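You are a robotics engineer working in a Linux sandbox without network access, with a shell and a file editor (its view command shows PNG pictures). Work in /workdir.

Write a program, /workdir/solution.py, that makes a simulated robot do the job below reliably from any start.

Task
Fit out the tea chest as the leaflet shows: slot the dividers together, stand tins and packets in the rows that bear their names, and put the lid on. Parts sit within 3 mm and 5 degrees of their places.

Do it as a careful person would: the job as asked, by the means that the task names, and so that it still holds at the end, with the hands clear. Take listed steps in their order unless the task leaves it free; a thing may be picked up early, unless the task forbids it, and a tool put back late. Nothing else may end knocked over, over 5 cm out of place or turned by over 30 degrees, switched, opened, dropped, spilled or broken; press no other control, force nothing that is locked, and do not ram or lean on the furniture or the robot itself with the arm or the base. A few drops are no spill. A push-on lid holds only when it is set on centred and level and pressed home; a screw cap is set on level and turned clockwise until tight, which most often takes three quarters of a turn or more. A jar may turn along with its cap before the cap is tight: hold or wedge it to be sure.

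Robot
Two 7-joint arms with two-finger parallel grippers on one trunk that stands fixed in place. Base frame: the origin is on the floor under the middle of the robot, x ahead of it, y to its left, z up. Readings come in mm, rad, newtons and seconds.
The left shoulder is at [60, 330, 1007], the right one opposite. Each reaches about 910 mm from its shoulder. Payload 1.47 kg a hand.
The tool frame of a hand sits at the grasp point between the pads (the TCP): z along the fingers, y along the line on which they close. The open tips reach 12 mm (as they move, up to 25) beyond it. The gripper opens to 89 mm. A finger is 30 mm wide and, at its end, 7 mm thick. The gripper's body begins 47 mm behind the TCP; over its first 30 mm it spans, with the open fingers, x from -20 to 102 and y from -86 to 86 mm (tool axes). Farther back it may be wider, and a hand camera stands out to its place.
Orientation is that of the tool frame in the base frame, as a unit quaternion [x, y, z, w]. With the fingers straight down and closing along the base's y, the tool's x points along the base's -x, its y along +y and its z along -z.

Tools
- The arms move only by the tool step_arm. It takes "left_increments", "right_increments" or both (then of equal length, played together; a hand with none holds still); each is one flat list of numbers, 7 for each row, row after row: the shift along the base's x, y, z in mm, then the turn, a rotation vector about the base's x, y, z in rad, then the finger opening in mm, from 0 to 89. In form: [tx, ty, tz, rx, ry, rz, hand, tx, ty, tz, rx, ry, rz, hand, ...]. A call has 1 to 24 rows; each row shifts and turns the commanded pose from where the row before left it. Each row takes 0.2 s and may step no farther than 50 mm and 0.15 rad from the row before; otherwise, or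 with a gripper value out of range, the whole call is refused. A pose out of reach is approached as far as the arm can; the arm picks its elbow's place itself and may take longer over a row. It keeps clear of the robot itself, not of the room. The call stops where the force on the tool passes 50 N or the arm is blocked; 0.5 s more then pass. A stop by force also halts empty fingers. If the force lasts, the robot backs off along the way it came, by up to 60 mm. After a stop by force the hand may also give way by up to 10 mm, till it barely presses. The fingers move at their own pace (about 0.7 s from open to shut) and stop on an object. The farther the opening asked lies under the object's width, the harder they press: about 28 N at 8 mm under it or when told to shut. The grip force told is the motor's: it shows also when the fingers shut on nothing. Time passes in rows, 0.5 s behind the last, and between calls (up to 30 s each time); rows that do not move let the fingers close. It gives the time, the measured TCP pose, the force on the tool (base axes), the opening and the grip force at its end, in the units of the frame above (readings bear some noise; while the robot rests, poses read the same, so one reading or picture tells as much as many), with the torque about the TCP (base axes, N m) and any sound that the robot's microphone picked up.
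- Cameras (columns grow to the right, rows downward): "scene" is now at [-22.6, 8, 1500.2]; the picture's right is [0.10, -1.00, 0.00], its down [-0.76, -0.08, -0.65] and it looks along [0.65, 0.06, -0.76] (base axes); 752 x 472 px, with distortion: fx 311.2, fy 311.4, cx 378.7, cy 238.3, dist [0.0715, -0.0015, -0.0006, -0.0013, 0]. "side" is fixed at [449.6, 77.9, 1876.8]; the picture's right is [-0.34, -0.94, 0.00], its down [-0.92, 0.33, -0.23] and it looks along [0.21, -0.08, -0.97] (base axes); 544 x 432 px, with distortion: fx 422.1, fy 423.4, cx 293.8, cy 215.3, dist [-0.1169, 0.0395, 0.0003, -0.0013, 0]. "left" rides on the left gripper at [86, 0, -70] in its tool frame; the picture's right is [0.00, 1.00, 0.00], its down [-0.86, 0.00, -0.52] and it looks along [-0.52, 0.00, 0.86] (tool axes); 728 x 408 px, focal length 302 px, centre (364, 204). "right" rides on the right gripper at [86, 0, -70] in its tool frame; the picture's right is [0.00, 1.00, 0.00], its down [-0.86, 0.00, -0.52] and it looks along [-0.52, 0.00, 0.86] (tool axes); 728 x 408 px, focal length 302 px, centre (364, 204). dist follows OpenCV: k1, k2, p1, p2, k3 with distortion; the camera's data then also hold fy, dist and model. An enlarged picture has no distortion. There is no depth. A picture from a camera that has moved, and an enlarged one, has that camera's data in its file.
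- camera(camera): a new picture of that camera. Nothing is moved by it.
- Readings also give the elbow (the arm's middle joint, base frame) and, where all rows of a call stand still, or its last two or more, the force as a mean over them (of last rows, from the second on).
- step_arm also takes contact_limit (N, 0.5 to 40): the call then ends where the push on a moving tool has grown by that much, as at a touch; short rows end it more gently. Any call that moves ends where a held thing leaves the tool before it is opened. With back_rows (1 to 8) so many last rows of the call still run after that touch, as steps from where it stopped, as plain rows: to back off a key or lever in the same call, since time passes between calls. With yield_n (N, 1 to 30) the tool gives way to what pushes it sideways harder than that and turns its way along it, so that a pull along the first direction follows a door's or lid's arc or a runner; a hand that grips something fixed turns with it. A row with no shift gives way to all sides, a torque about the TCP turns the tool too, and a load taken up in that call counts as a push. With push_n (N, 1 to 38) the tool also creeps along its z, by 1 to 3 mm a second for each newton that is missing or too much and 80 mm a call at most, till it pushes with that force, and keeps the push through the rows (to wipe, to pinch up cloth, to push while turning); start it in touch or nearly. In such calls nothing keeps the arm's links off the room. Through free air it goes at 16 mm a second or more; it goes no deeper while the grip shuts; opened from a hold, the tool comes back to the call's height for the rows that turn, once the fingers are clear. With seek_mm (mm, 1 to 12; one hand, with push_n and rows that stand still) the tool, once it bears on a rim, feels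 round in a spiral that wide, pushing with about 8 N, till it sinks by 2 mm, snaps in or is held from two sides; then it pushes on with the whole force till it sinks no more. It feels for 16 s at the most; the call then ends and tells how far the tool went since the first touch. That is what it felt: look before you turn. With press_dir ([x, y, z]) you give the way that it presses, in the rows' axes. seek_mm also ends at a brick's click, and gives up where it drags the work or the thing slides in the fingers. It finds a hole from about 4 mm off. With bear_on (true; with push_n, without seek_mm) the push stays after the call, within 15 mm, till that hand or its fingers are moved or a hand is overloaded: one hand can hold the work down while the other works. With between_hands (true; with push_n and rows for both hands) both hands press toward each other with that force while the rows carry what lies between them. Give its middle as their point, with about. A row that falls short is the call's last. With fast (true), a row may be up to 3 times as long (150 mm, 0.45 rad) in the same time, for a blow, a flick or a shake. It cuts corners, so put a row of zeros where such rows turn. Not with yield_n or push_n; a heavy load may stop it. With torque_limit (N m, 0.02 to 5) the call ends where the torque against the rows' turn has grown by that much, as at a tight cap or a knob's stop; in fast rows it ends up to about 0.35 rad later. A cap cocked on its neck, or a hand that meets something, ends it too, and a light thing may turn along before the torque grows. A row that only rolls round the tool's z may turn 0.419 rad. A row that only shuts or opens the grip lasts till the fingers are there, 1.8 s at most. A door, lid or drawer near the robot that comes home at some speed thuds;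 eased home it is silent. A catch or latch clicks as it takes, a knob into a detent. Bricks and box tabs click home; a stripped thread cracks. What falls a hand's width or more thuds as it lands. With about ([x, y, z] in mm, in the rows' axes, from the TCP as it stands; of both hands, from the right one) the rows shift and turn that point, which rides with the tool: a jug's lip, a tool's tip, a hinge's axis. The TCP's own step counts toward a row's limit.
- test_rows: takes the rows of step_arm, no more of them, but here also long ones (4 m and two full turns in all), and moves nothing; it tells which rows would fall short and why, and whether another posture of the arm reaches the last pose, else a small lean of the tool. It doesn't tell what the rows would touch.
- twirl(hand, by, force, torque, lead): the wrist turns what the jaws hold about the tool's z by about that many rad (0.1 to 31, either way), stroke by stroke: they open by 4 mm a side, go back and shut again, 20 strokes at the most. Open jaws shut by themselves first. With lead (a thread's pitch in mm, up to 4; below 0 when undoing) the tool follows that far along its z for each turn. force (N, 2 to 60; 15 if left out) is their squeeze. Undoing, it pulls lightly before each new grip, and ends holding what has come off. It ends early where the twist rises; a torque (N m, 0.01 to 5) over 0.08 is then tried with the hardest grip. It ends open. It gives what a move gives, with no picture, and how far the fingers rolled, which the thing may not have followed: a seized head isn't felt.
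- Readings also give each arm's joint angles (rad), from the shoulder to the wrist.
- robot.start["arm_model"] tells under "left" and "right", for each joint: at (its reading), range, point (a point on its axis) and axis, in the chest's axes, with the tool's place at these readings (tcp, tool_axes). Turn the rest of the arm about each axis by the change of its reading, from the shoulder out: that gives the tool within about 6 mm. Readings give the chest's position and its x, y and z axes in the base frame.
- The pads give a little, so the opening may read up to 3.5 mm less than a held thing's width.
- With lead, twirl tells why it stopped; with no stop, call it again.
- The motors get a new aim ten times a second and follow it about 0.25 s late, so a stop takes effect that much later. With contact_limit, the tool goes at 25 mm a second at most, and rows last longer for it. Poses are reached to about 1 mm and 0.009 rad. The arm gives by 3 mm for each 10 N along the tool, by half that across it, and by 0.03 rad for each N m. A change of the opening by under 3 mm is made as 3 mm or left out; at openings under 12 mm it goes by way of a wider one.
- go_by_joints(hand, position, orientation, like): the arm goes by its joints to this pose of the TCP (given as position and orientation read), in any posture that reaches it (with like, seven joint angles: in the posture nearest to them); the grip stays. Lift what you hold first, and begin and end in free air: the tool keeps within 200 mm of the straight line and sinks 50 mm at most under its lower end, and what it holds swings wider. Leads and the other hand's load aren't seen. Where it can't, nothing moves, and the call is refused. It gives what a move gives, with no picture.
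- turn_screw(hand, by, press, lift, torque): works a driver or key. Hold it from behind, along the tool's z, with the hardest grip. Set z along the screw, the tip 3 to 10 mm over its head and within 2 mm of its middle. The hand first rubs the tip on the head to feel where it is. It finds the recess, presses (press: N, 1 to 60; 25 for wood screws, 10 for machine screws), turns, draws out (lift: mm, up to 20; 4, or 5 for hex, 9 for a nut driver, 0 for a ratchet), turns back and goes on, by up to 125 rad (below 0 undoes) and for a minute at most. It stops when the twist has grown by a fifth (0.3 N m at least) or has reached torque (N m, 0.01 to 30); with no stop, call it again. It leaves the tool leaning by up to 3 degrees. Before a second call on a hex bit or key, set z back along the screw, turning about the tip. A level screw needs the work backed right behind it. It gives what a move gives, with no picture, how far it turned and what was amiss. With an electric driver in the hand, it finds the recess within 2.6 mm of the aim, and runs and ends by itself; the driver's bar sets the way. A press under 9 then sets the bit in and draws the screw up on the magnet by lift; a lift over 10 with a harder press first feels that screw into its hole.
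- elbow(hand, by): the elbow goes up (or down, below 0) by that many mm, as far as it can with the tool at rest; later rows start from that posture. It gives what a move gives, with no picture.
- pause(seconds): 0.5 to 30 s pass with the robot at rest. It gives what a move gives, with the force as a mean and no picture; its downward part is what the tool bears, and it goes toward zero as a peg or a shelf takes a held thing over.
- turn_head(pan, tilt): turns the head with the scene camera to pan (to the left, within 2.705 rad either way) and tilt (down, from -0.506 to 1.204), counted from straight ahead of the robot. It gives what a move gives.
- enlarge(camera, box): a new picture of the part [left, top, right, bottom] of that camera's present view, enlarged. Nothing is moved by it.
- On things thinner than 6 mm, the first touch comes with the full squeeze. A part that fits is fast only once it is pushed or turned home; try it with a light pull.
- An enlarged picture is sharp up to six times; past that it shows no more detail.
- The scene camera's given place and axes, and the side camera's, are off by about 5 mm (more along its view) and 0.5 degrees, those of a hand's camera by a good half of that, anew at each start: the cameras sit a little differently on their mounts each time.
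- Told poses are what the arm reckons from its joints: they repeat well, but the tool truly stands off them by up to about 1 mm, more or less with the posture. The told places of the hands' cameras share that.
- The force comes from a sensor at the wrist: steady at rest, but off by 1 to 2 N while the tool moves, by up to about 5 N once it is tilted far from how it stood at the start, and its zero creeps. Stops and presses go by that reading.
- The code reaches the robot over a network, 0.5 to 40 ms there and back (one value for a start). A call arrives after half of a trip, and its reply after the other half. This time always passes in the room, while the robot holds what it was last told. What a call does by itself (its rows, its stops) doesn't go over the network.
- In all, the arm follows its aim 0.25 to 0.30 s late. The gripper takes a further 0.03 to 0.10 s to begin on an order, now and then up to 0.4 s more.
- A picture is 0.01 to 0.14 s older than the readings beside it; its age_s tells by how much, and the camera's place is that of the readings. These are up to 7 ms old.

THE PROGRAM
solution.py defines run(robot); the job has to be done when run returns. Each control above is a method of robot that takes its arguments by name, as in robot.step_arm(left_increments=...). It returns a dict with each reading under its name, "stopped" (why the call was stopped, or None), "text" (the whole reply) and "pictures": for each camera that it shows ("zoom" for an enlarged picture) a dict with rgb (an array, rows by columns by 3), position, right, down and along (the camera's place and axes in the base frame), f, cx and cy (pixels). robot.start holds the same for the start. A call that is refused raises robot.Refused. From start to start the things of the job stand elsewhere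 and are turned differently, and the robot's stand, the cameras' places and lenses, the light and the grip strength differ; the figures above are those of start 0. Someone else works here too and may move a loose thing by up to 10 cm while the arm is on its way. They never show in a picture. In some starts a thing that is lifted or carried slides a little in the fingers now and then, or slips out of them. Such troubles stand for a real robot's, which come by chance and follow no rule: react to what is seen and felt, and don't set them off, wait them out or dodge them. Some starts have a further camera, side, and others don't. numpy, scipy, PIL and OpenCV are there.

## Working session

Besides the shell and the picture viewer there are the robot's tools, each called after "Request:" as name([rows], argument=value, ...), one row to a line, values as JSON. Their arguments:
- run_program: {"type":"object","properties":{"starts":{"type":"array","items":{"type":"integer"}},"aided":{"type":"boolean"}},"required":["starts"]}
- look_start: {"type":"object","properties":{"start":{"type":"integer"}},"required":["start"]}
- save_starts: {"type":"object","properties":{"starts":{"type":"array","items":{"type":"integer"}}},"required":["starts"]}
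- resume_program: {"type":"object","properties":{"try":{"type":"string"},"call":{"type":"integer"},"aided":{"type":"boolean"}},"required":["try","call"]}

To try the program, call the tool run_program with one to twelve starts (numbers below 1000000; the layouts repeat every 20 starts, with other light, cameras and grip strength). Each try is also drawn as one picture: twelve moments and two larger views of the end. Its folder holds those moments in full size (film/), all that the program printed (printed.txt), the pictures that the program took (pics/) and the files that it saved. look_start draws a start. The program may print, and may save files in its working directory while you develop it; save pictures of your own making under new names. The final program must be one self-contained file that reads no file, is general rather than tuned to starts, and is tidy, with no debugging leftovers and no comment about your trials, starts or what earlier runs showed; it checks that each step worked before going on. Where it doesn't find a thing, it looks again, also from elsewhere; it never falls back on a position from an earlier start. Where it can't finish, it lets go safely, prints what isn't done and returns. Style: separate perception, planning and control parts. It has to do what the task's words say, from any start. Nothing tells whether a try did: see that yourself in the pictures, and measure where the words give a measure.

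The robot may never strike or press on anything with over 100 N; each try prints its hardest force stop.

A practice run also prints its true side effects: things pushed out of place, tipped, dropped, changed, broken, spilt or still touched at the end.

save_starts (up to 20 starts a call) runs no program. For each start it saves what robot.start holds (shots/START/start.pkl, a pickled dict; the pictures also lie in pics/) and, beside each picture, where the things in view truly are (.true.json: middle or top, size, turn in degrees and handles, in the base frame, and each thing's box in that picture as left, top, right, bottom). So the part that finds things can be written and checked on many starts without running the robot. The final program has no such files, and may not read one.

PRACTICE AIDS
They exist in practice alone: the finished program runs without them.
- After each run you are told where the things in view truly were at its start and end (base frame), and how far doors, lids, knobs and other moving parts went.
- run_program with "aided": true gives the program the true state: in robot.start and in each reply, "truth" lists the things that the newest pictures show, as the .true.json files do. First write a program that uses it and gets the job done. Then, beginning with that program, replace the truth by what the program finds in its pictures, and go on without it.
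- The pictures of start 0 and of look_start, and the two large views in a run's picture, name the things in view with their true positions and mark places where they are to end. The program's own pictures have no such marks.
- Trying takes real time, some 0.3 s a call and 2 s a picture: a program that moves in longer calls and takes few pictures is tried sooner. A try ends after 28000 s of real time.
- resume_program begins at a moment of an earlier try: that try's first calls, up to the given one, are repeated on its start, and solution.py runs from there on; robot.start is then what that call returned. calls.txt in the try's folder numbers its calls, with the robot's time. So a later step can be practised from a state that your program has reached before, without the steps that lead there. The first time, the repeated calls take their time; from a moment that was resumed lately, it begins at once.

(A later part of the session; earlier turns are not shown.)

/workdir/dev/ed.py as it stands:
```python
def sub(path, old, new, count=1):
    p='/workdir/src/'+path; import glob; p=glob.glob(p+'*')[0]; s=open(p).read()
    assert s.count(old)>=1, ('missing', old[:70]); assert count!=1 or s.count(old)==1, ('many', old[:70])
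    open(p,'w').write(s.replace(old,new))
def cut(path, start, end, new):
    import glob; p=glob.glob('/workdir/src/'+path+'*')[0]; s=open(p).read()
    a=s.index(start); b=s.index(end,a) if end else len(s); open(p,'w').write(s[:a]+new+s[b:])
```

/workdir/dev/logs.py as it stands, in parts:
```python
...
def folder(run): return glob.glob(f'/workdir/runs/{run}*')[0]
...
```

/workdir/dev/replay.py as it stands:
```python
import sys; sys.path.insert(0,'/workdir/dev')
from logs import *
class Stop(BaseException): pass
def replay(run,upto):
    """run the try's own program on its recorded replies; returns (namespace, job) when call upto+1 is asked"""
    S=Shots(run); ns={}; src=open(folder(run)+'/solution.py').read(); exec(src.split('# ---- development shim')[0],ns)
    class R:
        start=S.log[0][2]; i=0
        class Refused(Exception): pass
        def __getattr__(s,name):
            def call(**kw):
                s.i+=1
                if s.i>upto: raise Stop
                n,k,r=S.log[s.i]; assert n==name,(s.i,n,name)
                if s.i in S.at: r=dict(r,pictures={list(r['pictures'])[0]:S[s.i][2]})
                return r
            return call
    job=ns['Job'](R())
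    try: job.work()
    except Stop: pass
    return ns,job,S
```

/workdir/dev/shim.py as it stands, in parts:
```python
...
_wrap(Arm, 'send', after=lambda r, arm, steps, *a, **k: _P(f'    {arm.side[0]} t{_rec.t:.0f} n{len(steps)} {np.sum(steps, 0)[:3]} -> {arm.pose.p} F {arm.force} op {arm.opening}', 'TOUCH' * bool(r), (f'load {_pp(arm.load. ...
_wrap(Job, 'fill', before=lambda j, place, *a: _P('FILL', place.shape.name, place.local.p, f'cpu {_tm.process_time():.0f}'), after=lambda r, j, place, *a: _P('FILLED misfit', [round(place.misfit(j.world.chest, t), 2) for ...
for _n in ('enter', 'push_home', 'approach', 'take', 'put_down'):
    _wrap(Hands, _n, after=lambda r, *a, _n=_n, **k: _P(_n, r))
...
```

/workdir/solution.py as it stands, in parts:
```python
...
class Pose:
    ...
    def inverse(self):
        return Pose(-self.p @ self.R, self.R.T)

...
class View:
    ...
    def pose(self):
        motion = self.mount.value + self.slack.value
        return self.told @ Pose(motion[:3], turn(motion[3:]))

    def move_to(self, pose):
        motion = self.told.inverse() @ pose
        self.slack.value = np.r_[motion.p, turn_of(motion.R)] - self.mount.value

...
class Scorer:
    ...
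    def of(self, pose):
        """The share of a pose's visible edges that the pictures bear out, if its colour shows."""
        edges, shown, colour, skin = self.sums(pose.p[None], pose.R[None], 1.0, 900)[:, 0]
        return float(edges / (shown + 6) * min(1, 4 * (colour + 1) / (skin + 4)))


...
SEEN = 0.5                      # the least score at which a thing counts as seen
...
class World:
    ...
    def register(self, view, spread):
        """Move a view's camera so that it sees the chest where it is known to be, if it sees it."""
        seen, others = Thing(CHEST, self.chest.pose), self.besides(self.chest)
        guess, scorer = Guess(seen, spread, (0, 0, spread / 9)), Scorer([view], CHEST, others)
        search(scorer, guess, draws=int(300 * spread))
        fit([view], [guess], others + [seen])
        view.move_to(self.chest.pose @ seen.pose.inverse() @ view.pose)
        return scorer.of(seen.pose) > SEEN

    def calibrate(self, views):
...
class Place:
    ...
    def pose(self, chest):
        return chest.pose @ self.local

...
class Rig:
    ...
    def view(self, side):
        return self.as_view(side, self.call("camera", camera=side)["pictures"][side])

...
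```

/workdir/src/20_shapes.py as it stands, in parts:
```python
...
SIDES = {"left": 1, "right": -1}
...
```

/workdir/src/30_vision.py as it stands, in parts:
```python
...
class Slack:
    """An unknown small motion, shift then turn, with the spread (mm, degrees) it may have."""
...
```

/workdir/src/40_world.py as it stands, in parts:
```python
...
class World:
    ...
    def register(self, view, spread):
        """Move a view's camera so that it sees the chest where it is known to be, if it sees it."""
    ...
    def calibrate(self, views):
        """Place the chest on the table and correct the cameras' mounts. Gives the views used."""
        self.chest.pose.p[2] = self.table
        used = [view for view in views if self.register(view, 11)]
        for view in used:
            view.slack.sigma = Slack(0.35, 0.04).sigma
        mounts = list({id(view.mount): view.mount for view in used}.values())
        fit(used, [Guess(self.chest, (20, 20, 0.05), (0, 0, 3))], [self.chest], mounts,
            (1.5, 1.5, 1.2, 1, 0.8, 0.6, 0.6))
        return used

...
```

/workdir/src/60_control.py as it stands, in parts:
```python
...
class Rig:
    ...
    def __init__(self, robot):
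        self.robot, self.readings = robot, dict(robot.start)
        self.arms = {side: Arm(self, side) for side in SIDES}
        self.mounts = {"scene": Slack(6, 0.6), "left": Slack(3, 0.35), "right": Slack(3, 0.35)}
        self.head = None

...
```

```bash
cd /workdir && python3 - <<'E'
import sys; sys.path.insert(0,'/workdir/dev')
from ed import *
sub('40','''        view.move_to(self.chest.pose @ seen.pose.inverse() @ view.pose)
        return scorer.of(seen.pose) > SEEN
''','''        if scorer.of(seen.pose) < SEEN:
            return False
        view.move_to(self.chest.pose @ seen.pose.inverse() @ view.pose)
        return True
''')
s=open('/workdir/dev/replay.py').read()
s=s.replace("def replay(run,upto):","def replay(run,upto,current=False):").replace("src=open(folder(run)+'/solution.py').read(); exec(src.split('# ---- development shim')[0],ns)","src=open('/workdir/solution.py' if current else folder(run)+'/solution.py').read(); exec(src if current else src.split('# ---- development shim')[0],ns)")
s=s.replace("    job=ns['Job'](R())","    r=R()\n    if current: r=ns['_rec']=ns['_Rec'](r); ns['_out']=sys.stdout\n    job=ns['Job'](r)")
s+='''if __name__=='__main__': replay(sys.argv[1],int(sys.argv[2]),True)
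'''
open('/workdir/dev/replay.py','w').write(s)
E
./mk; python3 dev/replay.py 008_start100 20 | tail -2; python3 dev/replay.py 008_start101 20 | tail -2
```

```text
1755 solution.py
[20] calibrate 5 [669.6  40.3 728.4] yaw 0.1 up [ 0. -0.] [(array([ 0.2, -6.2,  0.5]), array([-0.3,  2.2, -0.3])), (array([ 0.1,  1.8, -2.5]), array([-1.6, -0.2, -2.9])), (array([ 1.6, -0.1, -5.7]), array([-4.4,  1. , -0.2]))]
[20] SURVEY
[20] calibrate 5 [668.7  39.7 728.4] yaw -0.1 up [0. 0.] [(array([-2.9,  1.9, -2.4]), array([ 0.4, -4.5, 12.6])), (array([2.2, 1.5, 0.5]), array([-4.7, -0.5,  3.8])), (array([ 2.5,  2.1, -9. ]), array([ 1.9, -0.1,  8.5]))]
[20] SURVEY
```

```bash
cd /workdir && python3 - <<'E'
import sys; sys.path.insert(0,'/workdir/dev')
from ed import *
sub('60','''{"scene": Slack(6, 0.6), "left": Slack(3, 0.35), "right": Slack(3, 0.35)}''','''{"scene": Slack((5, 5, 10), 0.6), **{side: Slack((3, 3, 6), 0.35) for side in SIDES}}''')
sub('40','self.register(view, 11)]','self.register(view, 11) or self.register(view, 22)]')
E
./mk
```

```text
1755 solution.py
```

Request:
run_program(starts=[100,101], aided=true)

```text
start 100: the program ran to its end; ended at 590 s after 455 calls; force stops 0; side effects: none; picture: runs/009_start100/film.png
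truly, at the start (base frame, mm): milk tin middle [769.0, -160.0, 752.0], turned -90.0 degrees; milk tin middle [684.0, -312.0, 752.0], turned -90.0 degrees; milk tin middle [599.0, -160.0, 752.0], turned -90.0 degrees; cocoa tin middle [769.0, -236.0, 754.0], turned -90.0 degrees; cocoa tin middle [684.0, -388.0, 754.0], turned -90.0 degrees; cocoa tin middle [599.0, -236.0, 754.0], turned -90.0 degrees; tea packet middle [769.0, -312.0, 753.0], turned -90.0 degrees; tea packet middle [684.0, -160.0, 753.0], turned -90.0 degrees; tea packet middle [599.0, -312.0, 753.0], turned -90.0 degrees; sugar packet middle [769.0, -388.0, 753.0], turned -90.0 degrees; sugar packet middle [684.0, -236.0, 753.0], turned -90.0 degrees; sugar packet middle [599.0, -388.0, 753.0], turned -90.0 degrees; long divider middle [819.0, 40.0, 742.0], turned -90.0 degrees; long divider middle [859.0, 40.0, 742.0], turned -90.0 degrees; short divider middle [558.0, 345.0, 742.0], turned -90.0 degrees; short divider middle [594.0, 345.0, 742.0], turned -90.0 degrees
truly, at the end (base frame, mm): milk tin middle [669.0, 140.0, 760.0], turned -90.0 degrees; milk tin middle [603.0, 139.0, 760.0], turned -90.0 degrees; milk tin middle [736.0, 138.0, 760.0], turned -90.0 degrees; cocoa tin middle [735.0, 74.0, 762.0], turned -88.0 degrees; cocoa tin middle [603.0, 73.0, 762.0], turned -90.0 degrees; cocoa tin middle [669.0, 73.0, 762.0], turned -90.0 degrees; tea packet middle [604.0, 7.0, 761.0], turned -90.0 degrees; tea packet middle [736.0, 7.0, 761.0], turned -90.0 degrees; tea packet middle [670.0, 7.0, 761.0], turned -90.0 degrees; sugar packet middle [603.0, -59.0, 761.0], turned -90.0 degrees; sugar packet middle [735.0, -59.0, 761.0], turned -90.0 degrees; sugar packet middle [670.0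, -59.0, 761.0], turned -90.0 degrees; long divider middle [637.0, 40.0, 750.0], turned -90.0 degrees; long divider middle [703.0, 40.0, 750.0], turned -90.0 degrees; short divider middle [670.0, 106.0, 750.0], turned -180.0 degrees; short divider middle [670.0, -26.0, 750.0], turned 180.0 degrees
Looking again: the long divider is not where it was.
Looking again: the short divider is not where it was.
Looking again: no short divider is at hand.
Looking again: no short divider is at hand.
Looking again: no short divider is at hand.
Looking again: no short divider is at hand.
Not done: short divider, sugar packet, lid.
calls 456 pics 104 cpu 83 sim 562.9

start 101: the program ran to its end; ended at 617 s after 501 calls; force stops 0; side effects: none; picture: runs/009_start101/film.png
truly, at the start (base frame, mm): milk tin middle [769.0, -160.0, 752.0], turned -90.0 degrees; milk tin middle [684.0, -312.0, 752.0], turned -90.0 degrees; milk tin middle [599.0, -160.0, 752.0], turned -90.0 degrees; cocoa tin middle [769.0, -236.0, 754.0], turned -90.0 degrees; cocoa tin middle [684.0, -388.0, 754.0], turned -90.0 degrees; cocoa tin middle [599.0, -236.0, 754.0], turned -90.0 degrees; tea packet middle [769.0, -312.0, 753.0], turned -90.0 degrees; tea packet middle [684.0, -160.0, 753.0], turned -90.0 degrees; tea packet middle [599.0, -312.0, 753.0], turned -90.0 degrees; sugar packet middle [769.0, -388.0, 753.0], turned -90.0 degrees; sugar packet middle [684.0, -236.0, 753.0], turned -90.0 degrees; sugar packet middle [599.0, -388.0, 753.0], turned -90.0 degrees; long divider middle [819.0, 40.0, 742.0], turned -90.0 degrees; long divider middle [859.0, 40.0, 742.0], turned -90.0 degrees; short divider middle [558.0, 345.0, 742.0], turned -90.0 degrees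; short divider middle [594.0, 345.0, 742.0], turned -90.0 degrees
truly, at the end (base frame, mm): milk tin middle [671.0, 139.0, 760.0], turned -87.0 degrees; milk tin middle [604.0, 139.0, 760.0], turned -90.0 degrees; milk tin middle [736.0, 138.0, 760.0], turned -91.0 degrees; cocoa tin middle [736.0, 74.0, 762.0], turned -91.0 degrees; cocoa tin middle [603.0, 73.0, 762.0], turned -90.0 degrees; cocoa tin middle [669.0, 73.0, 762.0], turned -90.0 degrees; tea packet middle [603.0, 7.0, 761.0], turned -90.0 degrees; tea packet middle [735.0, 6.0, 761.0], turned -90.0 degrees; tea packet middle [669.0, 7.0, 761.0], turned -90.0 degrees; sugar packet middle [604.0, -59.0, 761.0], turned -90.0 degrees; sugar packet middle [735.0, -59.0, 761.0], turned -90.0 degrees; sugar packet middle [670.0, -58.0, 761.0], turned -90.0 degrees; long divider middle [636.0, 40.0, 750.0], turned -90.0 degrees; long divider middle [702.0, 40.0, 750.0], turned -90.0 degrees; short divider middle [669.0, 40.0, 750.0], turned 180.0 degrees; short divider middle [670.0, -27.0, 750.0], turned 180.0 degrees
Looking again: the long divider is not where it was.
Looking again: no short divider is at hand.
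Looking again: no short divider is at hand.
Looking again: no short divider is at hand.
Looking again: no short divider is at hand.
Looking again: no short divider is at hand.
Not done: long divider, short divider, sugar packet, lid.
calls 502 pics 115 cpu 80 sim 589.1
```

```bash
cd /workdir && for r in 009_start100 009_start101; do grep -n "FILLED\|TROUBLE\|enter\|push_home\|SURVEYED" runs/$r/notes.txt | cut -d: -f2- | sed 's/FILLED misfit//; s/push_home/ph/' | tr '\n' ' ' | cut -c1-1700; echo; grep -B3 "TROUBLE the" runs/$r/notes.txt | sed 's/  */ /g' | cut -c1-200; done; ./nt 009_start100 439 446 | grep -v "^.....  *[lr] t"
```

```text
[23] SURVEYED missing [] cpu 16 [57] enter True [67] ph True [72]  [61.12, 0.22] [74] TROUBLE the long divider is not where it was [79] SURVEYED missing [] cpu 25 [111] enter True [123] ph True [128]  [21.96, 0.18] [158] enter True [169] ph True [174]  [0.21, 124.43, 124.43] [202] enter True [213] ph True [218]  [21.8, 102.59, 0.15] [220] TROUBLE the short divider is not where it was [225] SURVEYED missing [] cpu 40 [256] enter True [268] ph True [273]  [43.99, 21.87, 0.16] [287]  [0.31, 151.23, 100.25] [301]  [22.29, 150.36, 0.24] [315]  [44.29, 0.2, 21.91] [329]  [112.62, 154.68, 0.51] [341]  [0.28, 153.81, 21.73] [355]  [22.01, 0.22, 43.73] [370]  [115.7, 0.34, 106.89] [382]  [0.31, 22.17, 111.23] [396]  [22.26, 44.17, 0.38] [411]  [118.59, 110.06, 0.32] [425]  [0.35, 114.46, 21.77] [439]  [22.29, 0.18, 43.77] [443] SURVEYED missing [] cpu 56 [443] TROUBLE no short divider is at hand [446] SURVEYED missing [] cpu 61 [446] TROUBLE no short divider is at hand [449] SURVEYED missing [] cpu 69 [449] TROUBLE no short divider is at hand [452] SURVEYED missing [] cpu 76 [452] TROUBLE no short divider is at hand [455] SURVEYED missing []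 cpu 83 

[72] FILL long divider [33. 0. 22.] cpu 18
[73] l t104 n8 [165.5 -8. -8.9] -> [802.6 53. 796.1] F [-0.3 0. 0.1] op 16.8 
[74] track long d n1 0.06 [819.8 40.4 742.4] yaw 90.1 up [-0. -0.] d [-2.3 2.5 0. ] [0. 0. 0.2] | true-est [39.2 -0.4 -0.4] yaw -90.0 tilt 0
[74] TROUBLE the long divider is not where it was
--
[218] FILL short divider [ 0. 66. 22.] cpu 33
[219] l t267 n17 [-48.1 297.2 -8. ] -> [622.4 338.1 793.6] F [-0.5 -0.2 0.6] op 14.0 
[220] track short n1 0.01 [629.7 344.9 742.4] yaw -89.9 up [-0. -0.] d [ 1.3 -0. 0. ] [ 0. 0. -0.] | no truth near
[220] TROUBLE the short divider is not where it was
[23] SURVEYED missing [] cpu 16 [54] enter True [64] ph True [69]  [60.83, 0.21] [71] TROUBLE the long divider is not where it was [76] SURVEYED missing [] cpu 25 [105] enter True [116] ph True [121]  [21.98, 0.2] [149] enter True [161] ph True [166]  [0.26, 129.78, 125.02] [193] enter True [204] ph True [209]  [22.2, 0.32, 102.95] [237] enter True [249] ph True [254]  [44.2, 21.84, 0.1] [270]  [0.39, 151.23, 100.25] [286]  [22.32, 150.51, 1.04] [300]  [22.32, 150.56, 0.98] [314]  [22.32, 150.58, 0.99] [327]  [22.32, 150.49, 1.11] [341]  [22.32, 150.52, 0.54] [357]  [44.32, 0.21, 22.54] [369]  [112.53, 0.31, 154.82] [382]  [0.17, 22.08, 153.8] [396]  [22.1, 44.08, 0.19] [410]  [115.56, 106.93, 0.23] [424]  [0.16, 111.43, 22.14] [439]  [22.04, 0.1, 44.14] [452]  [118.64, 0.25, 110.21] [467]  [0.33, 21.87, 114.6] [482]  [22.2, 43.87, 0.37] [486] SURVEYED missing [] cpu 52 [486] TROUBLE no short divider is at hand [489] SURVEYED missing [] cpu 58 [489] TROUBLE no short divider is at hand [492] SURVEYED missing [] cpu 63 [492] TROUBLE no short divider is at hand [495] SURVEYED missing [] cpu 69 [495] TROUBLE no short divider is at hand [498] SURVEYED missing [] cpu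 75 [498] TROUBLE no short divider is at hand [501] SURVEYED missing [] cpu 80 

[69] FILL long divider [33. 0. 22.] cpu 19
[70] l t105 n8 [164.6 -11.3 -9.9] -> [802.6 50.9 797. ] F [0. 0.3 0.4] op 16.7 
[71] track long d n1 0.06 [819.2 39.3 742.4] yaw 89.8 up [-0. -0.] d [-0.9 1.4 0. ] [0. 0. 0.2] | true-est [39.8 0.7 -0.4] yaw -90.0 tilt 0
[71] TROUBLE the long divider is not where it was
[439] track chest n1 0.67 [670.7 39.7 728.3] yaw 0.0 up [-0. -0.] d [0.3 -0.8 -0.3] [-0. -0. -0.] 
[439] track sugar n1 0.81 [604.3 -59.3 761.4] yaw -0.1 up [-0. -0.] d [-0.5 0.1 0.1] [-0. 0. -0.2] | [-1.3 0.3 -0.4] yaw -90.0 tilt 0
[439] FILLED misfit [22.29, 0.18, 43.77]
[440] SURVEY
[443] track chest n3 0.78 [670. 40.1 728.5] yaw 0.1 up [-0. -0.] d [-0.7 0.4 0.3] [0. -0. 0.1] 
[443] track lid n3 0.79 [769.1 352.6 728.1] yaw -179.8 up [-0. -0.] d [-0. 0.4 -0.1] [0. -0. 0.] 
[443] track long d n3 0.65 [637.1 40.1 751.1] yaw 90.1 up [-2.2 -0.1] d [0. 0.1 0.1] [0. -0. 0.] | [-0.1 -0.1 -1.1] yaw -90.0 tilt 0
[443] track short n3 0.83 [670.2 -26. 750.6] yaw -179.9 up [-0. 2.3] d [0. 0.1 -0. ] [0.7 -0.1 0. ] | [-0.2 -0. -0.6] yaw 180.0 tilt 0
[443] track short n3 0.74 [670.3 40.6 749.2] yaw -0.1 up [-1.1 -2.8] d [-0. 0.1 -0.6] [0.1 -0.2 0. ] | no truth near
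[443] track milk t n3 0.80 [736.5 139. 760.7] yaw 0.1 up [-0. -0.] d [-0.1 0. 0. ] [-0. 0. -0.] | [-0.5 -1. -0.7] yaw -90.0 tilt 0
[443] track milk t n3 0.79 [602.9 138.9 760.8] yaw 0.1 up [-0. -0.] d [-0.3 -0.1 0.1] [0. 0. 0.] | [0.1 0.1 -0.8] yaw -90.0 tilt 0
[443] track milk t n3 0.81 [669.3 140. 760.7] yaw 0.1 up [-0. -0.] d [-0.2 0.3 0.1] [-0. -0. -0.] | [-0.3 0. -0.7] yaw -90.0 tilt 0
[443] track cocoa n3 0.75 [669.9 73.8 762.8] yaw 0.1 up [-0. -0.] d [-0.1 -0.1 0. ] [-0. -0. -0.] | [-0.9 -0.8 -0.8] yaw -90.0 tilt 0
[443] track cocoa n3 0.76 [603.4 73.2 762.9] yaw 0.1 up [-0. -0.] d [-0.4 -0.3 0.1] [-0. -0. 0.] | [-0.4 -0.2 -0.9] yaw -90.0 tilt 0
[443] track cocoa n3 0.83 [735.4 74.6 762.6] yaw 0.1 up [-0. -0.] d [0.3 0.1 0. ] [-0. 0. 0.] | [-0.4 -0.6 -0.6] yaw -88.0 tilt 0
[443] track tea pa n3 0.80 [669.4 7.2 762.1] yaw 0.7 up [-0. -0.] d [-1.4 0.1 0. ] [-0. -0. 0.2] | [0.6 -0.2 -1.1] yaw -90.0 tilt 0
[443] track tea pa n3 0.78 [735.5 7.9 762.1] yaw 0.2 up [-0. -0.] d [-1. -0. 0.] [-0. -0. -0.1] | [0.5 -0.9 -1.1] yaw -90.0 tilt 0
[443] track tea pa n3 0.81 [604.2 6.8 761.8] yaw -0.3 up [-0. -0.] d [-0.9 -0.1 0.1] [0. -0. 0.] | [-0.2 0.2 -0.8] yaw -90.0 tilt 0
[443] track sugar n3 0.76 [669.7 -59. 762.2] yaw 1.0 up [-0. -0.] d [-1.3 0.1 0.1] [0. -0. 0.7] | [0.3 -0. -1.2] yaw -90.0 tilt 0
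[443] track sugar n3 0.80 [603. -58.9 761.8] yaw 0.7 up [-0. -0.] d [-0.7 0.1 0.1] [0. -0. 0.8] | [-0. -0.1 -0.8] yaw -90.0 tilt 0
[443] track sugar n3 0.77 [734.7 -58.1 761.9] yaw 0.9 up [-0. -0.] d [-0.8 0.1 0.1] [0. -0. 0.8] | [0.3 -0.9 -0.9] yaw -90.0 tilt 0
[443] track long d n3 0.58 [703.3 40.2 750.9] yaw -89.9 up [-1.9 -0. ] d [-0.1 -0. -0.3] [-1.3 -0.1 -0. ] | [-0.3 -0.2 -0.9] yaw -90.0 tilt 0
[443] track short n3 0.85 [670.1 108.1 751.2] yaw -179.8 up [-0.1 -7.6] d [0.1 -1.7 0.7] [-7.4 0.1 0. ] | [-0.1 -2.1 -1.2] yaw -180.0 tilt 0
[443] SURVEYED missing [] cpu 56
[443] FILL short divider [0. 66. 22.] cpu 56
[443] TROUBLE no short divider is at hand
[443] SURVEY
[446] track chest n3 0.78 [670.1 39.9 728.3] yaw 0.1 up [-0. -0.] d [0.2 -0.2 -0.2] [0. -0. -0.] 
[446] track lid n3 0.78 [769.3 352.4 728. ] yaw -179.8 up [-0. -0.] d [0.2 -0.2 -0.1] [0. -0. -0.] 
[446] track long d n3 0.67 [637.2 39.9 751. ] yaw 90.1 up [-2.1 -0.1] d [0. 0.1 0.1] [0.1 -0. -0. ] | [-0.2 0.1 -1. ] yaw -90.0 tilt 0
[446] track short n3 0.80 [670.4 -26.2 750.4] yaw -179.9 up [-0.1 2.3] d [0. 0. -0.1] [-0. 0.1 -0. ] | [-0.4 0.2 -0.4] yaw 180.0 tilt 0
[446] track short n3 0.84 [670.4 40.6 749. ] yaw -0.1 up [-1.1 -3.5] d [-0. 0.2 -0. ] [0.7 -0.1 0. ] | no truth near
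[446] track milk t n3 0.82 [736.8 138.8 760.6] yaw 0.1 up [-0. -0.] d [0. -0. 0.] [-0. 0. -0.] | [-0.8 -0.8 -0.6] yaw -90.0 tilt 0
[446] track milk t n3 0.78 [603. 138.7 760.7] yaw 0.1 up [-0. -0.] d [-0. -0. 0.1] [0. 0. 0.] | [-0. 0.3 -0.7] yaw -90.0 tilt 0
[446] track milk t n3 0.79 [669.5 139.8 760.6] yaw 0.1 up [-0. -0.] d [-0.1 -0. 0.1] [-0. 0. 0.] | [-0.5 0.2 -0.6] yaw -90.0 tilt 0
[446] track cocoa n3 0.74 [670. 73.6 762.6] yaw 0.1 up [-0. -0.] d [-0.1 -0. 0. ] [0. -0. -0.] | [-1. -0.6 -0.6] yaw -90.0 tilt 0
[446] track cocoa n3 0.75 [603.5 73. 762.8] yaw 0.1 up [-0. -0.] d [-0.2 -0. 0.1] [0. 0. 0.] | [-0.5 -0. -0.8] yaw -90.0 tilt 0
[446] track cocoa n3 0.83 [735.5 74.4 762.5] yaw 0.1 up [-0. -0.] d [-0.1 0. 0. ] [-0. 0. -0.] | [-0.5 -0.4 -0.5] yaw -88.0 tilt 0
[446] track tea pa n3 0.76 [669.6 7.1 762. ] yaw 0.4 up [-0. -0.] d [0. 0. 0.1] [0. -0. -0.3] | [0.4 -0.1 -1. ] yaw -90.0 tilt 0
[446] track tea pa n3 0.77 [735.8 7.8 761.9] yaw 0.2 up [-0. -0.] d [0.1 0. 0.1] [0. -0. 0.1] | [0.2 -0.8 -0.9] yaw -90.0 tilt 0
[446] track tea pa n3 0.80 [604.3 6.8 761.7] yaw -0.2 up [-0. -0.] d [-0.1 0.1 0.1] [-0. -0. 0.1] | [-0.3 0.2 -0.7] yaw -90.0 tilt 0
[446] track sugar n3 0.75 [669.6 -59.1 762.1] yaw 1.0 up [-0. -0.] d [-0.3 0. 0.1] [0. -0. 0.] | [0.4 0.1 -1.1] yaw -90.0 tilt 0
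[446] track sugar n3 0.82 [603.2 -59. 761.7] yaw 0.7 up [-0. -0.] d [0. 0. 0.1] [0. -0. -0.] | [-0.2 0. -0.7] yaw -90.0 tilt 0
[446] track sugar n3 0.78 [734.7 -58.3 761.8] yaw 1.2 up [-0. -0.] d [-0.1 0. 0.1] [0. -0. 0.3] | [0.3 -0.7 -0.8] yaw -90.0 tilt 0
[446] track long d n3 0.62 [703.4 40. 750.8] yaw -89.9 up [-1.9 -0. ] d [0. -0.1 0.1] [-0. -0. -0.] | [-0.4 -0. -0.8] yaw -90.0 tilt 0
[446] track short n3 0.82 [670.3 108. 750.7] yaw -179.8 up [-0.2 -7.7] d [0. -0. -0.3] [-0.1 0.1 0. ] | [-0.3 -2. -0.7] yaw -180.0 tilt 0
[446] SURVEYED missing [] cpu 61
[446] FILL short divider [0. 0. 22.] cpu 61
[446] TROUBLE no short divider is at hand
[446] SURVEY
```

```bash
cd /workdir; ls; wc -l src/*; cat src/00_head.py src/10_geometry.py src/20_shapes.py
```

```text
dev
mk
nt
pics
runs
shots
solution.py
src
start0
v
   12 src/00_head.py
   84 src/10_geometry.py
  237 src/20_shapes.py
  299 src/30_vision.py
  279 src/40_world.py
  217 src/50_planning.py
  174 src/60_control.py
  104 src/65_lookout.py
  188 src/70_skills.py
   99 src/80_job.py
 1693 total
"""Fit out the tea chest: two long and three short dividers, twelve tins and packets, the lid.

Parts of this file: geometry, shapes, perception, planning, control, and the job itself.
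Lengths are in mm, forces in N, angles in rad unless a name or a comment says degrees.
"""
import functools
import itertools

import cv2
import numpy as np
from scipy.spatial.transform import Rotation


# ======================================================================================
# Geometry
# ======================================================================================

X, Y, Z = np.eye(3)
DEG = np.pi / 180


def unit(v):
    v = np.asarray(v, float)
    return v / np.maximum(np.linalg.norm(v, axis=-1, keepdims=True), 1e-12)


def length(v):
    return float(np.linalg.norm(v))


def turn(vector):
    """The rotation matrix (or matrices) of a rotation vector (or vectors)."""
    return Rotation.from_rotvec(vector).as_matrix()


def turn_of(matrix):
    return Rotation.from_matrix(matrix).as_rotvec()


def angle(a, b):
    return float(np.arccos(np.clip(unit(a) @ unit(b), -1, 1)))


def heading(v):
    return float(np.arctan2(v[1], v[0]))


class Pose:
    """A place p and axes R (as columns). Calling it maps own points to outer ones."""

    def __init__(self, p=(0, 0, 0), R=None):
        self.p = np.array(p, float)
        self.R = np.eye(3) if R is None else np.array(R, float)

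    def __call__(self, points):
        return np.asarray(points, float) @ self.R.T + self.p

    def __matmul__(self, other):
        return Pose(self(other.p), self.R @ other.R)

    def __add__(self, shift):
        return Pose(self.p + shift, self.R)

    def inverse(self):
        return Pose(-self.p @ self.R, self.R.T)

    def local(self, points):
        return (np.asarray(points, float) - self.p) @ self.R

    def turned(self, vector, about=None):
        """Turned by a rotation vector in outer axes, about a point (else its own place)."""
        about = self.p if about is None else about
        R = turn(vector)
        return Pose(about + R @ (self.p - about), R @ self.R)

    def turn_to(self, other):
        return turn_of(other.R @ self.R.T)

    def toward(self, other, share):
        return self.turned(share * self.turn_to(other)) + share * (other.p - self.p)

    x = property(lambda self: self.R[:, 0])
    y = property(lambda self: self.R[:, 1])
    z = property(lambda self: self.R[:, 2])


def level_pose(p, yaw=0.0):
    return Pose(p, turn(yaw * Z))


def axes_from(z, x):
    """Axes with this z, and x as near as can be to the given one."""
    z = unit(z)
    y = unit(np.cross(z, x))
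    return np.column_stack([np.cross(y, z), y, z])


# ======================================================================================
# Shapes: the parts of the kit and the robot's own body
# ======================================================================================

# Colours as (hue in degrees, hue tolerance, least saturation).
COLOURS = {"blue": (222, 24, 0.25), "green": (115, 45, 0.28),
           "yellow": (46, 11, 0.70), "red": (0, 11, 0.58),
           "pale wood": (35, 9, 0.30), "red wood": (18, 9, 0.45)}

CELL = 66.0                     # pitch of the chest's cells
FLOOR = 8.0                     # heights over the chest's underside
LEDGE = 15.0
RIM = 34.0
INNER = (96.0, 129.0)           # half sizes of the chest's inside
OUTER = (112.0, 145.0)          # half sizes of its base, and of the lid
STRIP = (-99.0, 27.0)           # the rows' colour strips on the front wall: x, half length
ROWS = CELL * np.array([1.5, 0.5, -0.5, -1.5])
KNOB = (70.0, 13.5)             # the head of the lid's knob: height over the lid's foot, radius


def block(x, y, z):
    """A box as its low and high corner. Each side is a range, or a half size."""
    spans = [sorted(s) if np.ndim(s) else (-s, s) for s in (x, y, z)]
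    return np.array(spans, float).T


def block_distance(blocks, points):
    out = np.maximum(blocks[:, None, 0] - points, points - blocks[:, None, 1])
    return (np.linalg.norm(np.maximum(out, 0), axis=2) + np.minimum(out.max(2), 0)).min(0)


def rectangle(hx, hy, cx=0.0, cy=0.0):
    return np.array([(-hx, -hy), (hx, -hy), (hx, hy), (-hx, hy)]) + (cx, cy)


def circle(radius, corners=36):
    angles = np.arange(corners) * 2 * np.pi / corners
    return radius / np.cos(np.pi / corners) * np.column_stack([np.cos(angles), np.sin(angles)])


def outward(outline):
    """The outward normals of the sides of an anticlockwise outline."""
    sides = unit(np.roll(outline, -1, 0) - outline)
    return np.column_stack([sides[:, 1], -sides[:, 0], np.zeros(len(sides))])


def loop(outline, z, face=None, side=1):
    """Edges round an outline at height z, between its sides and a level face.

    An edge is (start, end, normal, other normal, seen only as a silhouette).
    """
    corners = np.column_stack([outline, np.full(len(outline), z)])
    return [(a, b, side * n if side else face, side * n if face is None else face, False)
            for a, b, n in zip(corners, np.roll(corners, -1, 0), outward(outline))]


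def uprights(outline, low, high, smooth=False):
    normals = outward(outline)
    return [(np.array([*c, low]), np.array([*c, high]), n, m, smooth)
            for c, n, m in zip(outline, normals, np.roll(normals, 1, 0))]


def prism(outline, half):
    return loop(outline, half, Z) + loop(outline, -half, -Z) + uprights(outline, -half, half)


def box_surface(box, spacing, share=1.0):
    """Points on the faces of a box, and their normals."""
    middle, half = box.mean(0), (box[1] - box[0]) / 2
    ticks = [np.linspace(-share * h, share * h, int(np.ceil(2 * h / spacing)) + 1) for h in half]
    faces = [(middle + point, side * np.eye(3)[k]) for k in range(3) for side in (-1, 1)
             for point in itertools.product(*ticks[:k], [side * half[k]], *ticks[k + 1:])]
    return tuple(map(np.array, zip(*faces)))


class Shape:
    """A kind of part: points along its edges, solid blocks and, maybe, a coloured skin."""

    def __init__(self, name, half, edges, blocks=None, colour=None, is_round=False):
        self.name, self.half, self.colour, self.is_round = name, np.array(half), colour, is_round
        self.blocks = np.array([block(*half)] if blocks is None else blocks)
        self.hull, self.convex = self.blocks, blocks is None
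        self.radius = length(self.half)
        self.corners = np.array(list(itertools.product(
            *zip(self.blocks[:, 0].min(0), self.blocks[:, 1].max(0)))))
        rows = []
        for start, end, normal, other, smooth in edges:
            size = length(end - start)
            count = max(1, round(size / (10 if smooth else np.clip(size / 35, 2.5, 6.0))))
            rows += [(start + (end - start) * (i + 0.5) / count, unit(end - start),
                      normal, other, smooth) for i in range(count)]
        rows = [rows[i] for i in np.random.default_rng(0).permutation(len(rows))]
        self.points, self.along, self.normal, self.other, self.smooth = map(np.array, zip(*rows))
        if is_round:
            ring = np.column_stack([unit(circle(1, 12)), np.zeros(12)])
            self.skin = np.concatenate([ring * 23 + h * half[2] * Z for h in (-0.3, 0.45, 0.75)]
                                       + [ring * r + half[2] * Z for r in (11, 17)])
            self.skin_normal = np.concatenate([ring] * 3 + [np.tile(Z, (24, 1))])
        elif colour:
            self.skin, self.skin_normal = box_surface(block(*half), 16, 0.75)


def make_chest():
    ix, iy = INNER
    edges = (loop(rectangle(ix, iy), RIM, Z, -1) + loop(rectangle(ix, iy), FLOOR, None, -1)
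             + loop(rectangle(ix + 6, iy + 6), RIM, Z) + loop(rectangle(ix + 8, iy + 8), RIM - 2, Z)
             + loop(rectangle(ix + 8, iy + 8), LEDGE) + loop(rectangle(*OUTER), LEDGE, Z)
             + loop(rectangle(*OUTER), 0) + uprights(rectangle(*OUTER), 0, LEDGE))
    blocks = [block(*OUTER, (0, FLOOR))]
    for side in (-1, 1):
        for width, top in ((6, RIM), (8, RIM - 2), (16, LEDGE)):
            blocks += [block((side * ix, side * (ix + width)), iy + width, (0, top)),
                       block(ix + width, (side * iy, side * (iy + width)), (0, top))]
        for x in (-39, -27, 27, 39):
            edges += loop(rectangle(1, 2, x, side * (iy - 2)), RIM, Z, 0)
    for y in ROWS:
        edges += loop(rectangle(3, STRIP[1], STRIP[0], y), RIM, Z, 0)
    return Shape("chest", (*OUTER, RIM), edges, blocks)


def make_lid():
    ox, oy = OUTER
    top, wall = 49.5, 7.0
    edges = (loop(rectangle(ox, oy), top, Z) + loop(rectangle(ox - wall, oy - wall), top, Z, -1)
             + loop(rectangle(ox, oy), 0) + loop(rectangle(ox - wall, oy - wall), 0, None, -1)
             + uprights(rectangle(ox, oy), 0, top))
    blocks = [block(KNOB[1], KNOB[1], (KNOB[0] - 5, KNOB[0] + 5))]
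    for side in (-1, 1):
        blocks += [block((side * (ox - wall), side * ox), oy, (0, top)),
                   block(ox, (side * (oy - wall), side * oy), (0, top))]
    lid = Shape("lid", (ox, oy, top), edges, blocks)
    lid.hull = np.array(blocks + [block(ox, oy, (top - 3, top))])      # with its clear pane
    return lid


def make_divider(name, colour, half_length, slots, slot_side, flare):
    """A board along x, 6 thick and 28 high, slotted half way from its upper or lower side."""
    half_slot, half_height = 3.4, 14.0
    outline = [(-half_length, half_height), (-half_length, -half_height)]
    for x in slots:
        notch = [(half_slot + flare, -half_height), (half_slot, 2 * flare - half_height)]
        notch = notch[:2 if flare else 1] + [(half_slot, 0)]
        outline += [(x - u, v) for u, v in notch] + [(x + u, v) for u, v in notch[::-1]]
    outline += [(half_length, -half_height), (half_length, half_height)]
    stand = turn(-slot_side * np.pi / 2 * X)
    edges = [(*(stand @ v for v in edge[:4]), False) for edge in prism(np.array(outline), 3.0)]
    ends = [-half_length, *(x + s * half_slot for x in slots for s in (-1, 1)), half_length]
    blocks = [block(half_length, 3, (0, -slot_side * half_height))]
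    blocks += [block(span, 3, half_height) for span in zip(ends[::2], ends[1::2])]
    return Shape(name, (half_length, 3.0, half_height), edges, blocks, colour)


def band(outline, half_height):
    """The edges of the printed band near the foot of a tin or packet."""
    return loop(outline, -0.64 * half_height) + loop(outline, -0.44 * half_height)


def make_tin(name, colour, height):
    top, rim, body = height / 2, circle(23.4), circle(23.0)
    edges = (loop(rim, top - 0.5, Z) + loop(circle(19.9), top, Z, 0) + loop(rim, 0.7 - top, -Z)
             + uprights(body, -top, top, smooth=True) + band(body, top))
    return Shape(name, (23.5, 23.5, top), edges, colour=colour, is_round=True)


def make_packet(name, colour):
    edges = prism(rectangle(21.7, 21.7), 24.7) + band(rectangle(22, 22), 25)
    return Shape(name, (22.0, 22.0, 25.0), edges, colour=colour)


CHEST = make_chest()
LID = make_lid()
LONG = make_divider("long divider", "pale wood", 128.5, (-CELL, 0, CELL), 1, 1.6)
SHORT = make_divider("short divider", "red wood", 95.2, (-CELL / 2, CELL / 2), -1, 0)
HOLDER = Shape("holder", (7.0, 9.6, 5.0), prism(rectangle(7, 9.6), 5),
               [block(7, (3.6, 9.6), 5), block(7, (-9.6, -3.6), 5)])
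GOODS = (make_tin("milk tin", "blue", 48), make_tin("cocoa tin", "green", 52),
         make_packet("tea packet", "yellow"), make_packet("sugar packet", "red"))
DIVIDERS = (LONG, SHORT)
KIT = {LID: 1, LONG: 2, SHORT: 3, **dict.fromkeys(GOODS, 3)}


class Thing:
    """A part and where it is."""

    def __init__(self, shape, pose):
        self.shape, self.pose, self.held = shape, pose, False

    @property
    def solid(self):
        return self.pose, self.shape.blocks

    @property
    def corners(self):
        return self.pose(self.shape.corners)

    def distance(self, points):
        """From each point to the thing; below zero inside it."""
        local = self.pose.local(points)
        if self.shape.is_round:
            local = np.column_stack([np.hypot(*local.T[:2]), 0 * local[:, 1], local[:, 2]])
        return block_distance(self.shape.hull, local)


SIDES = {"left": 1, "right": -1}
SHOULDER = {side: np.array([60.0, 330.0 * sign, 1007.0]) for side, sign in SIDES.items()}
EYE = Pose((86.4, 0.0, -70.4), axes_from((-0.518, 0, 0.855), Y))    # hand camera, tool frame


def fingertip(opening):
    """How far the finger tips reach beyond the TCP."""
    return float(np.sqrt(55.0 ** 2 - (opening / 2 - 8.6) ** 2) - 29.9)


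def hand_blocks(opening):
    """Fingers, gripper body, camera and wrist, in the tool frame."""
    tip, gap = fingertip(opening), opening / 2
    blocks = [block(20, 58 + 0.63 * gap, (-77, -47)), block(42, 64, (-250, -77)),
              block((70, 104), 20, (-104, -56)), block((-72, 80), 25, (-175, -104))]
    for side in (-1, 1):
        blocks += [block(15, (side * gap, side * (gap + 7)), (tip - 38, tip)),
                   block(9, (side * gap, side * (gap + 13)), (tip - 38, tip - 8)),
                   block(18, (side * (gap + 2), side * (gap + 24)), (-47, tip - 32)),
                   block(18, (side * (gap + 2), side * (gap + 42)), (-47, tip - 48))]
    return np.array(blocks)


def arm_solids(side, tool, opening, elbow):
    """The hand and, roughly, the links of an arm as solids."""
    flange = tool((0, 0, -247))
    wrist = flange + 76 * unit(np.cross(tool.z, np.cross(SHOULDER[side] - flange, tool.z)))
    solids = [(tool, hand_blocks(opening))]
    for a, b, width in ((SHOULDER[side], elbow, 55), (elbow, wrist, 58), (wrist, flange, 48)):
        link = Pose((a + b) / 2, axes_from(b - a, np.cross(b - a, Z) + 1e-3 * Y))
        solids.append((link, block(width, width, length(b - a) / 2 + 35)[None]))
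    return solids
```

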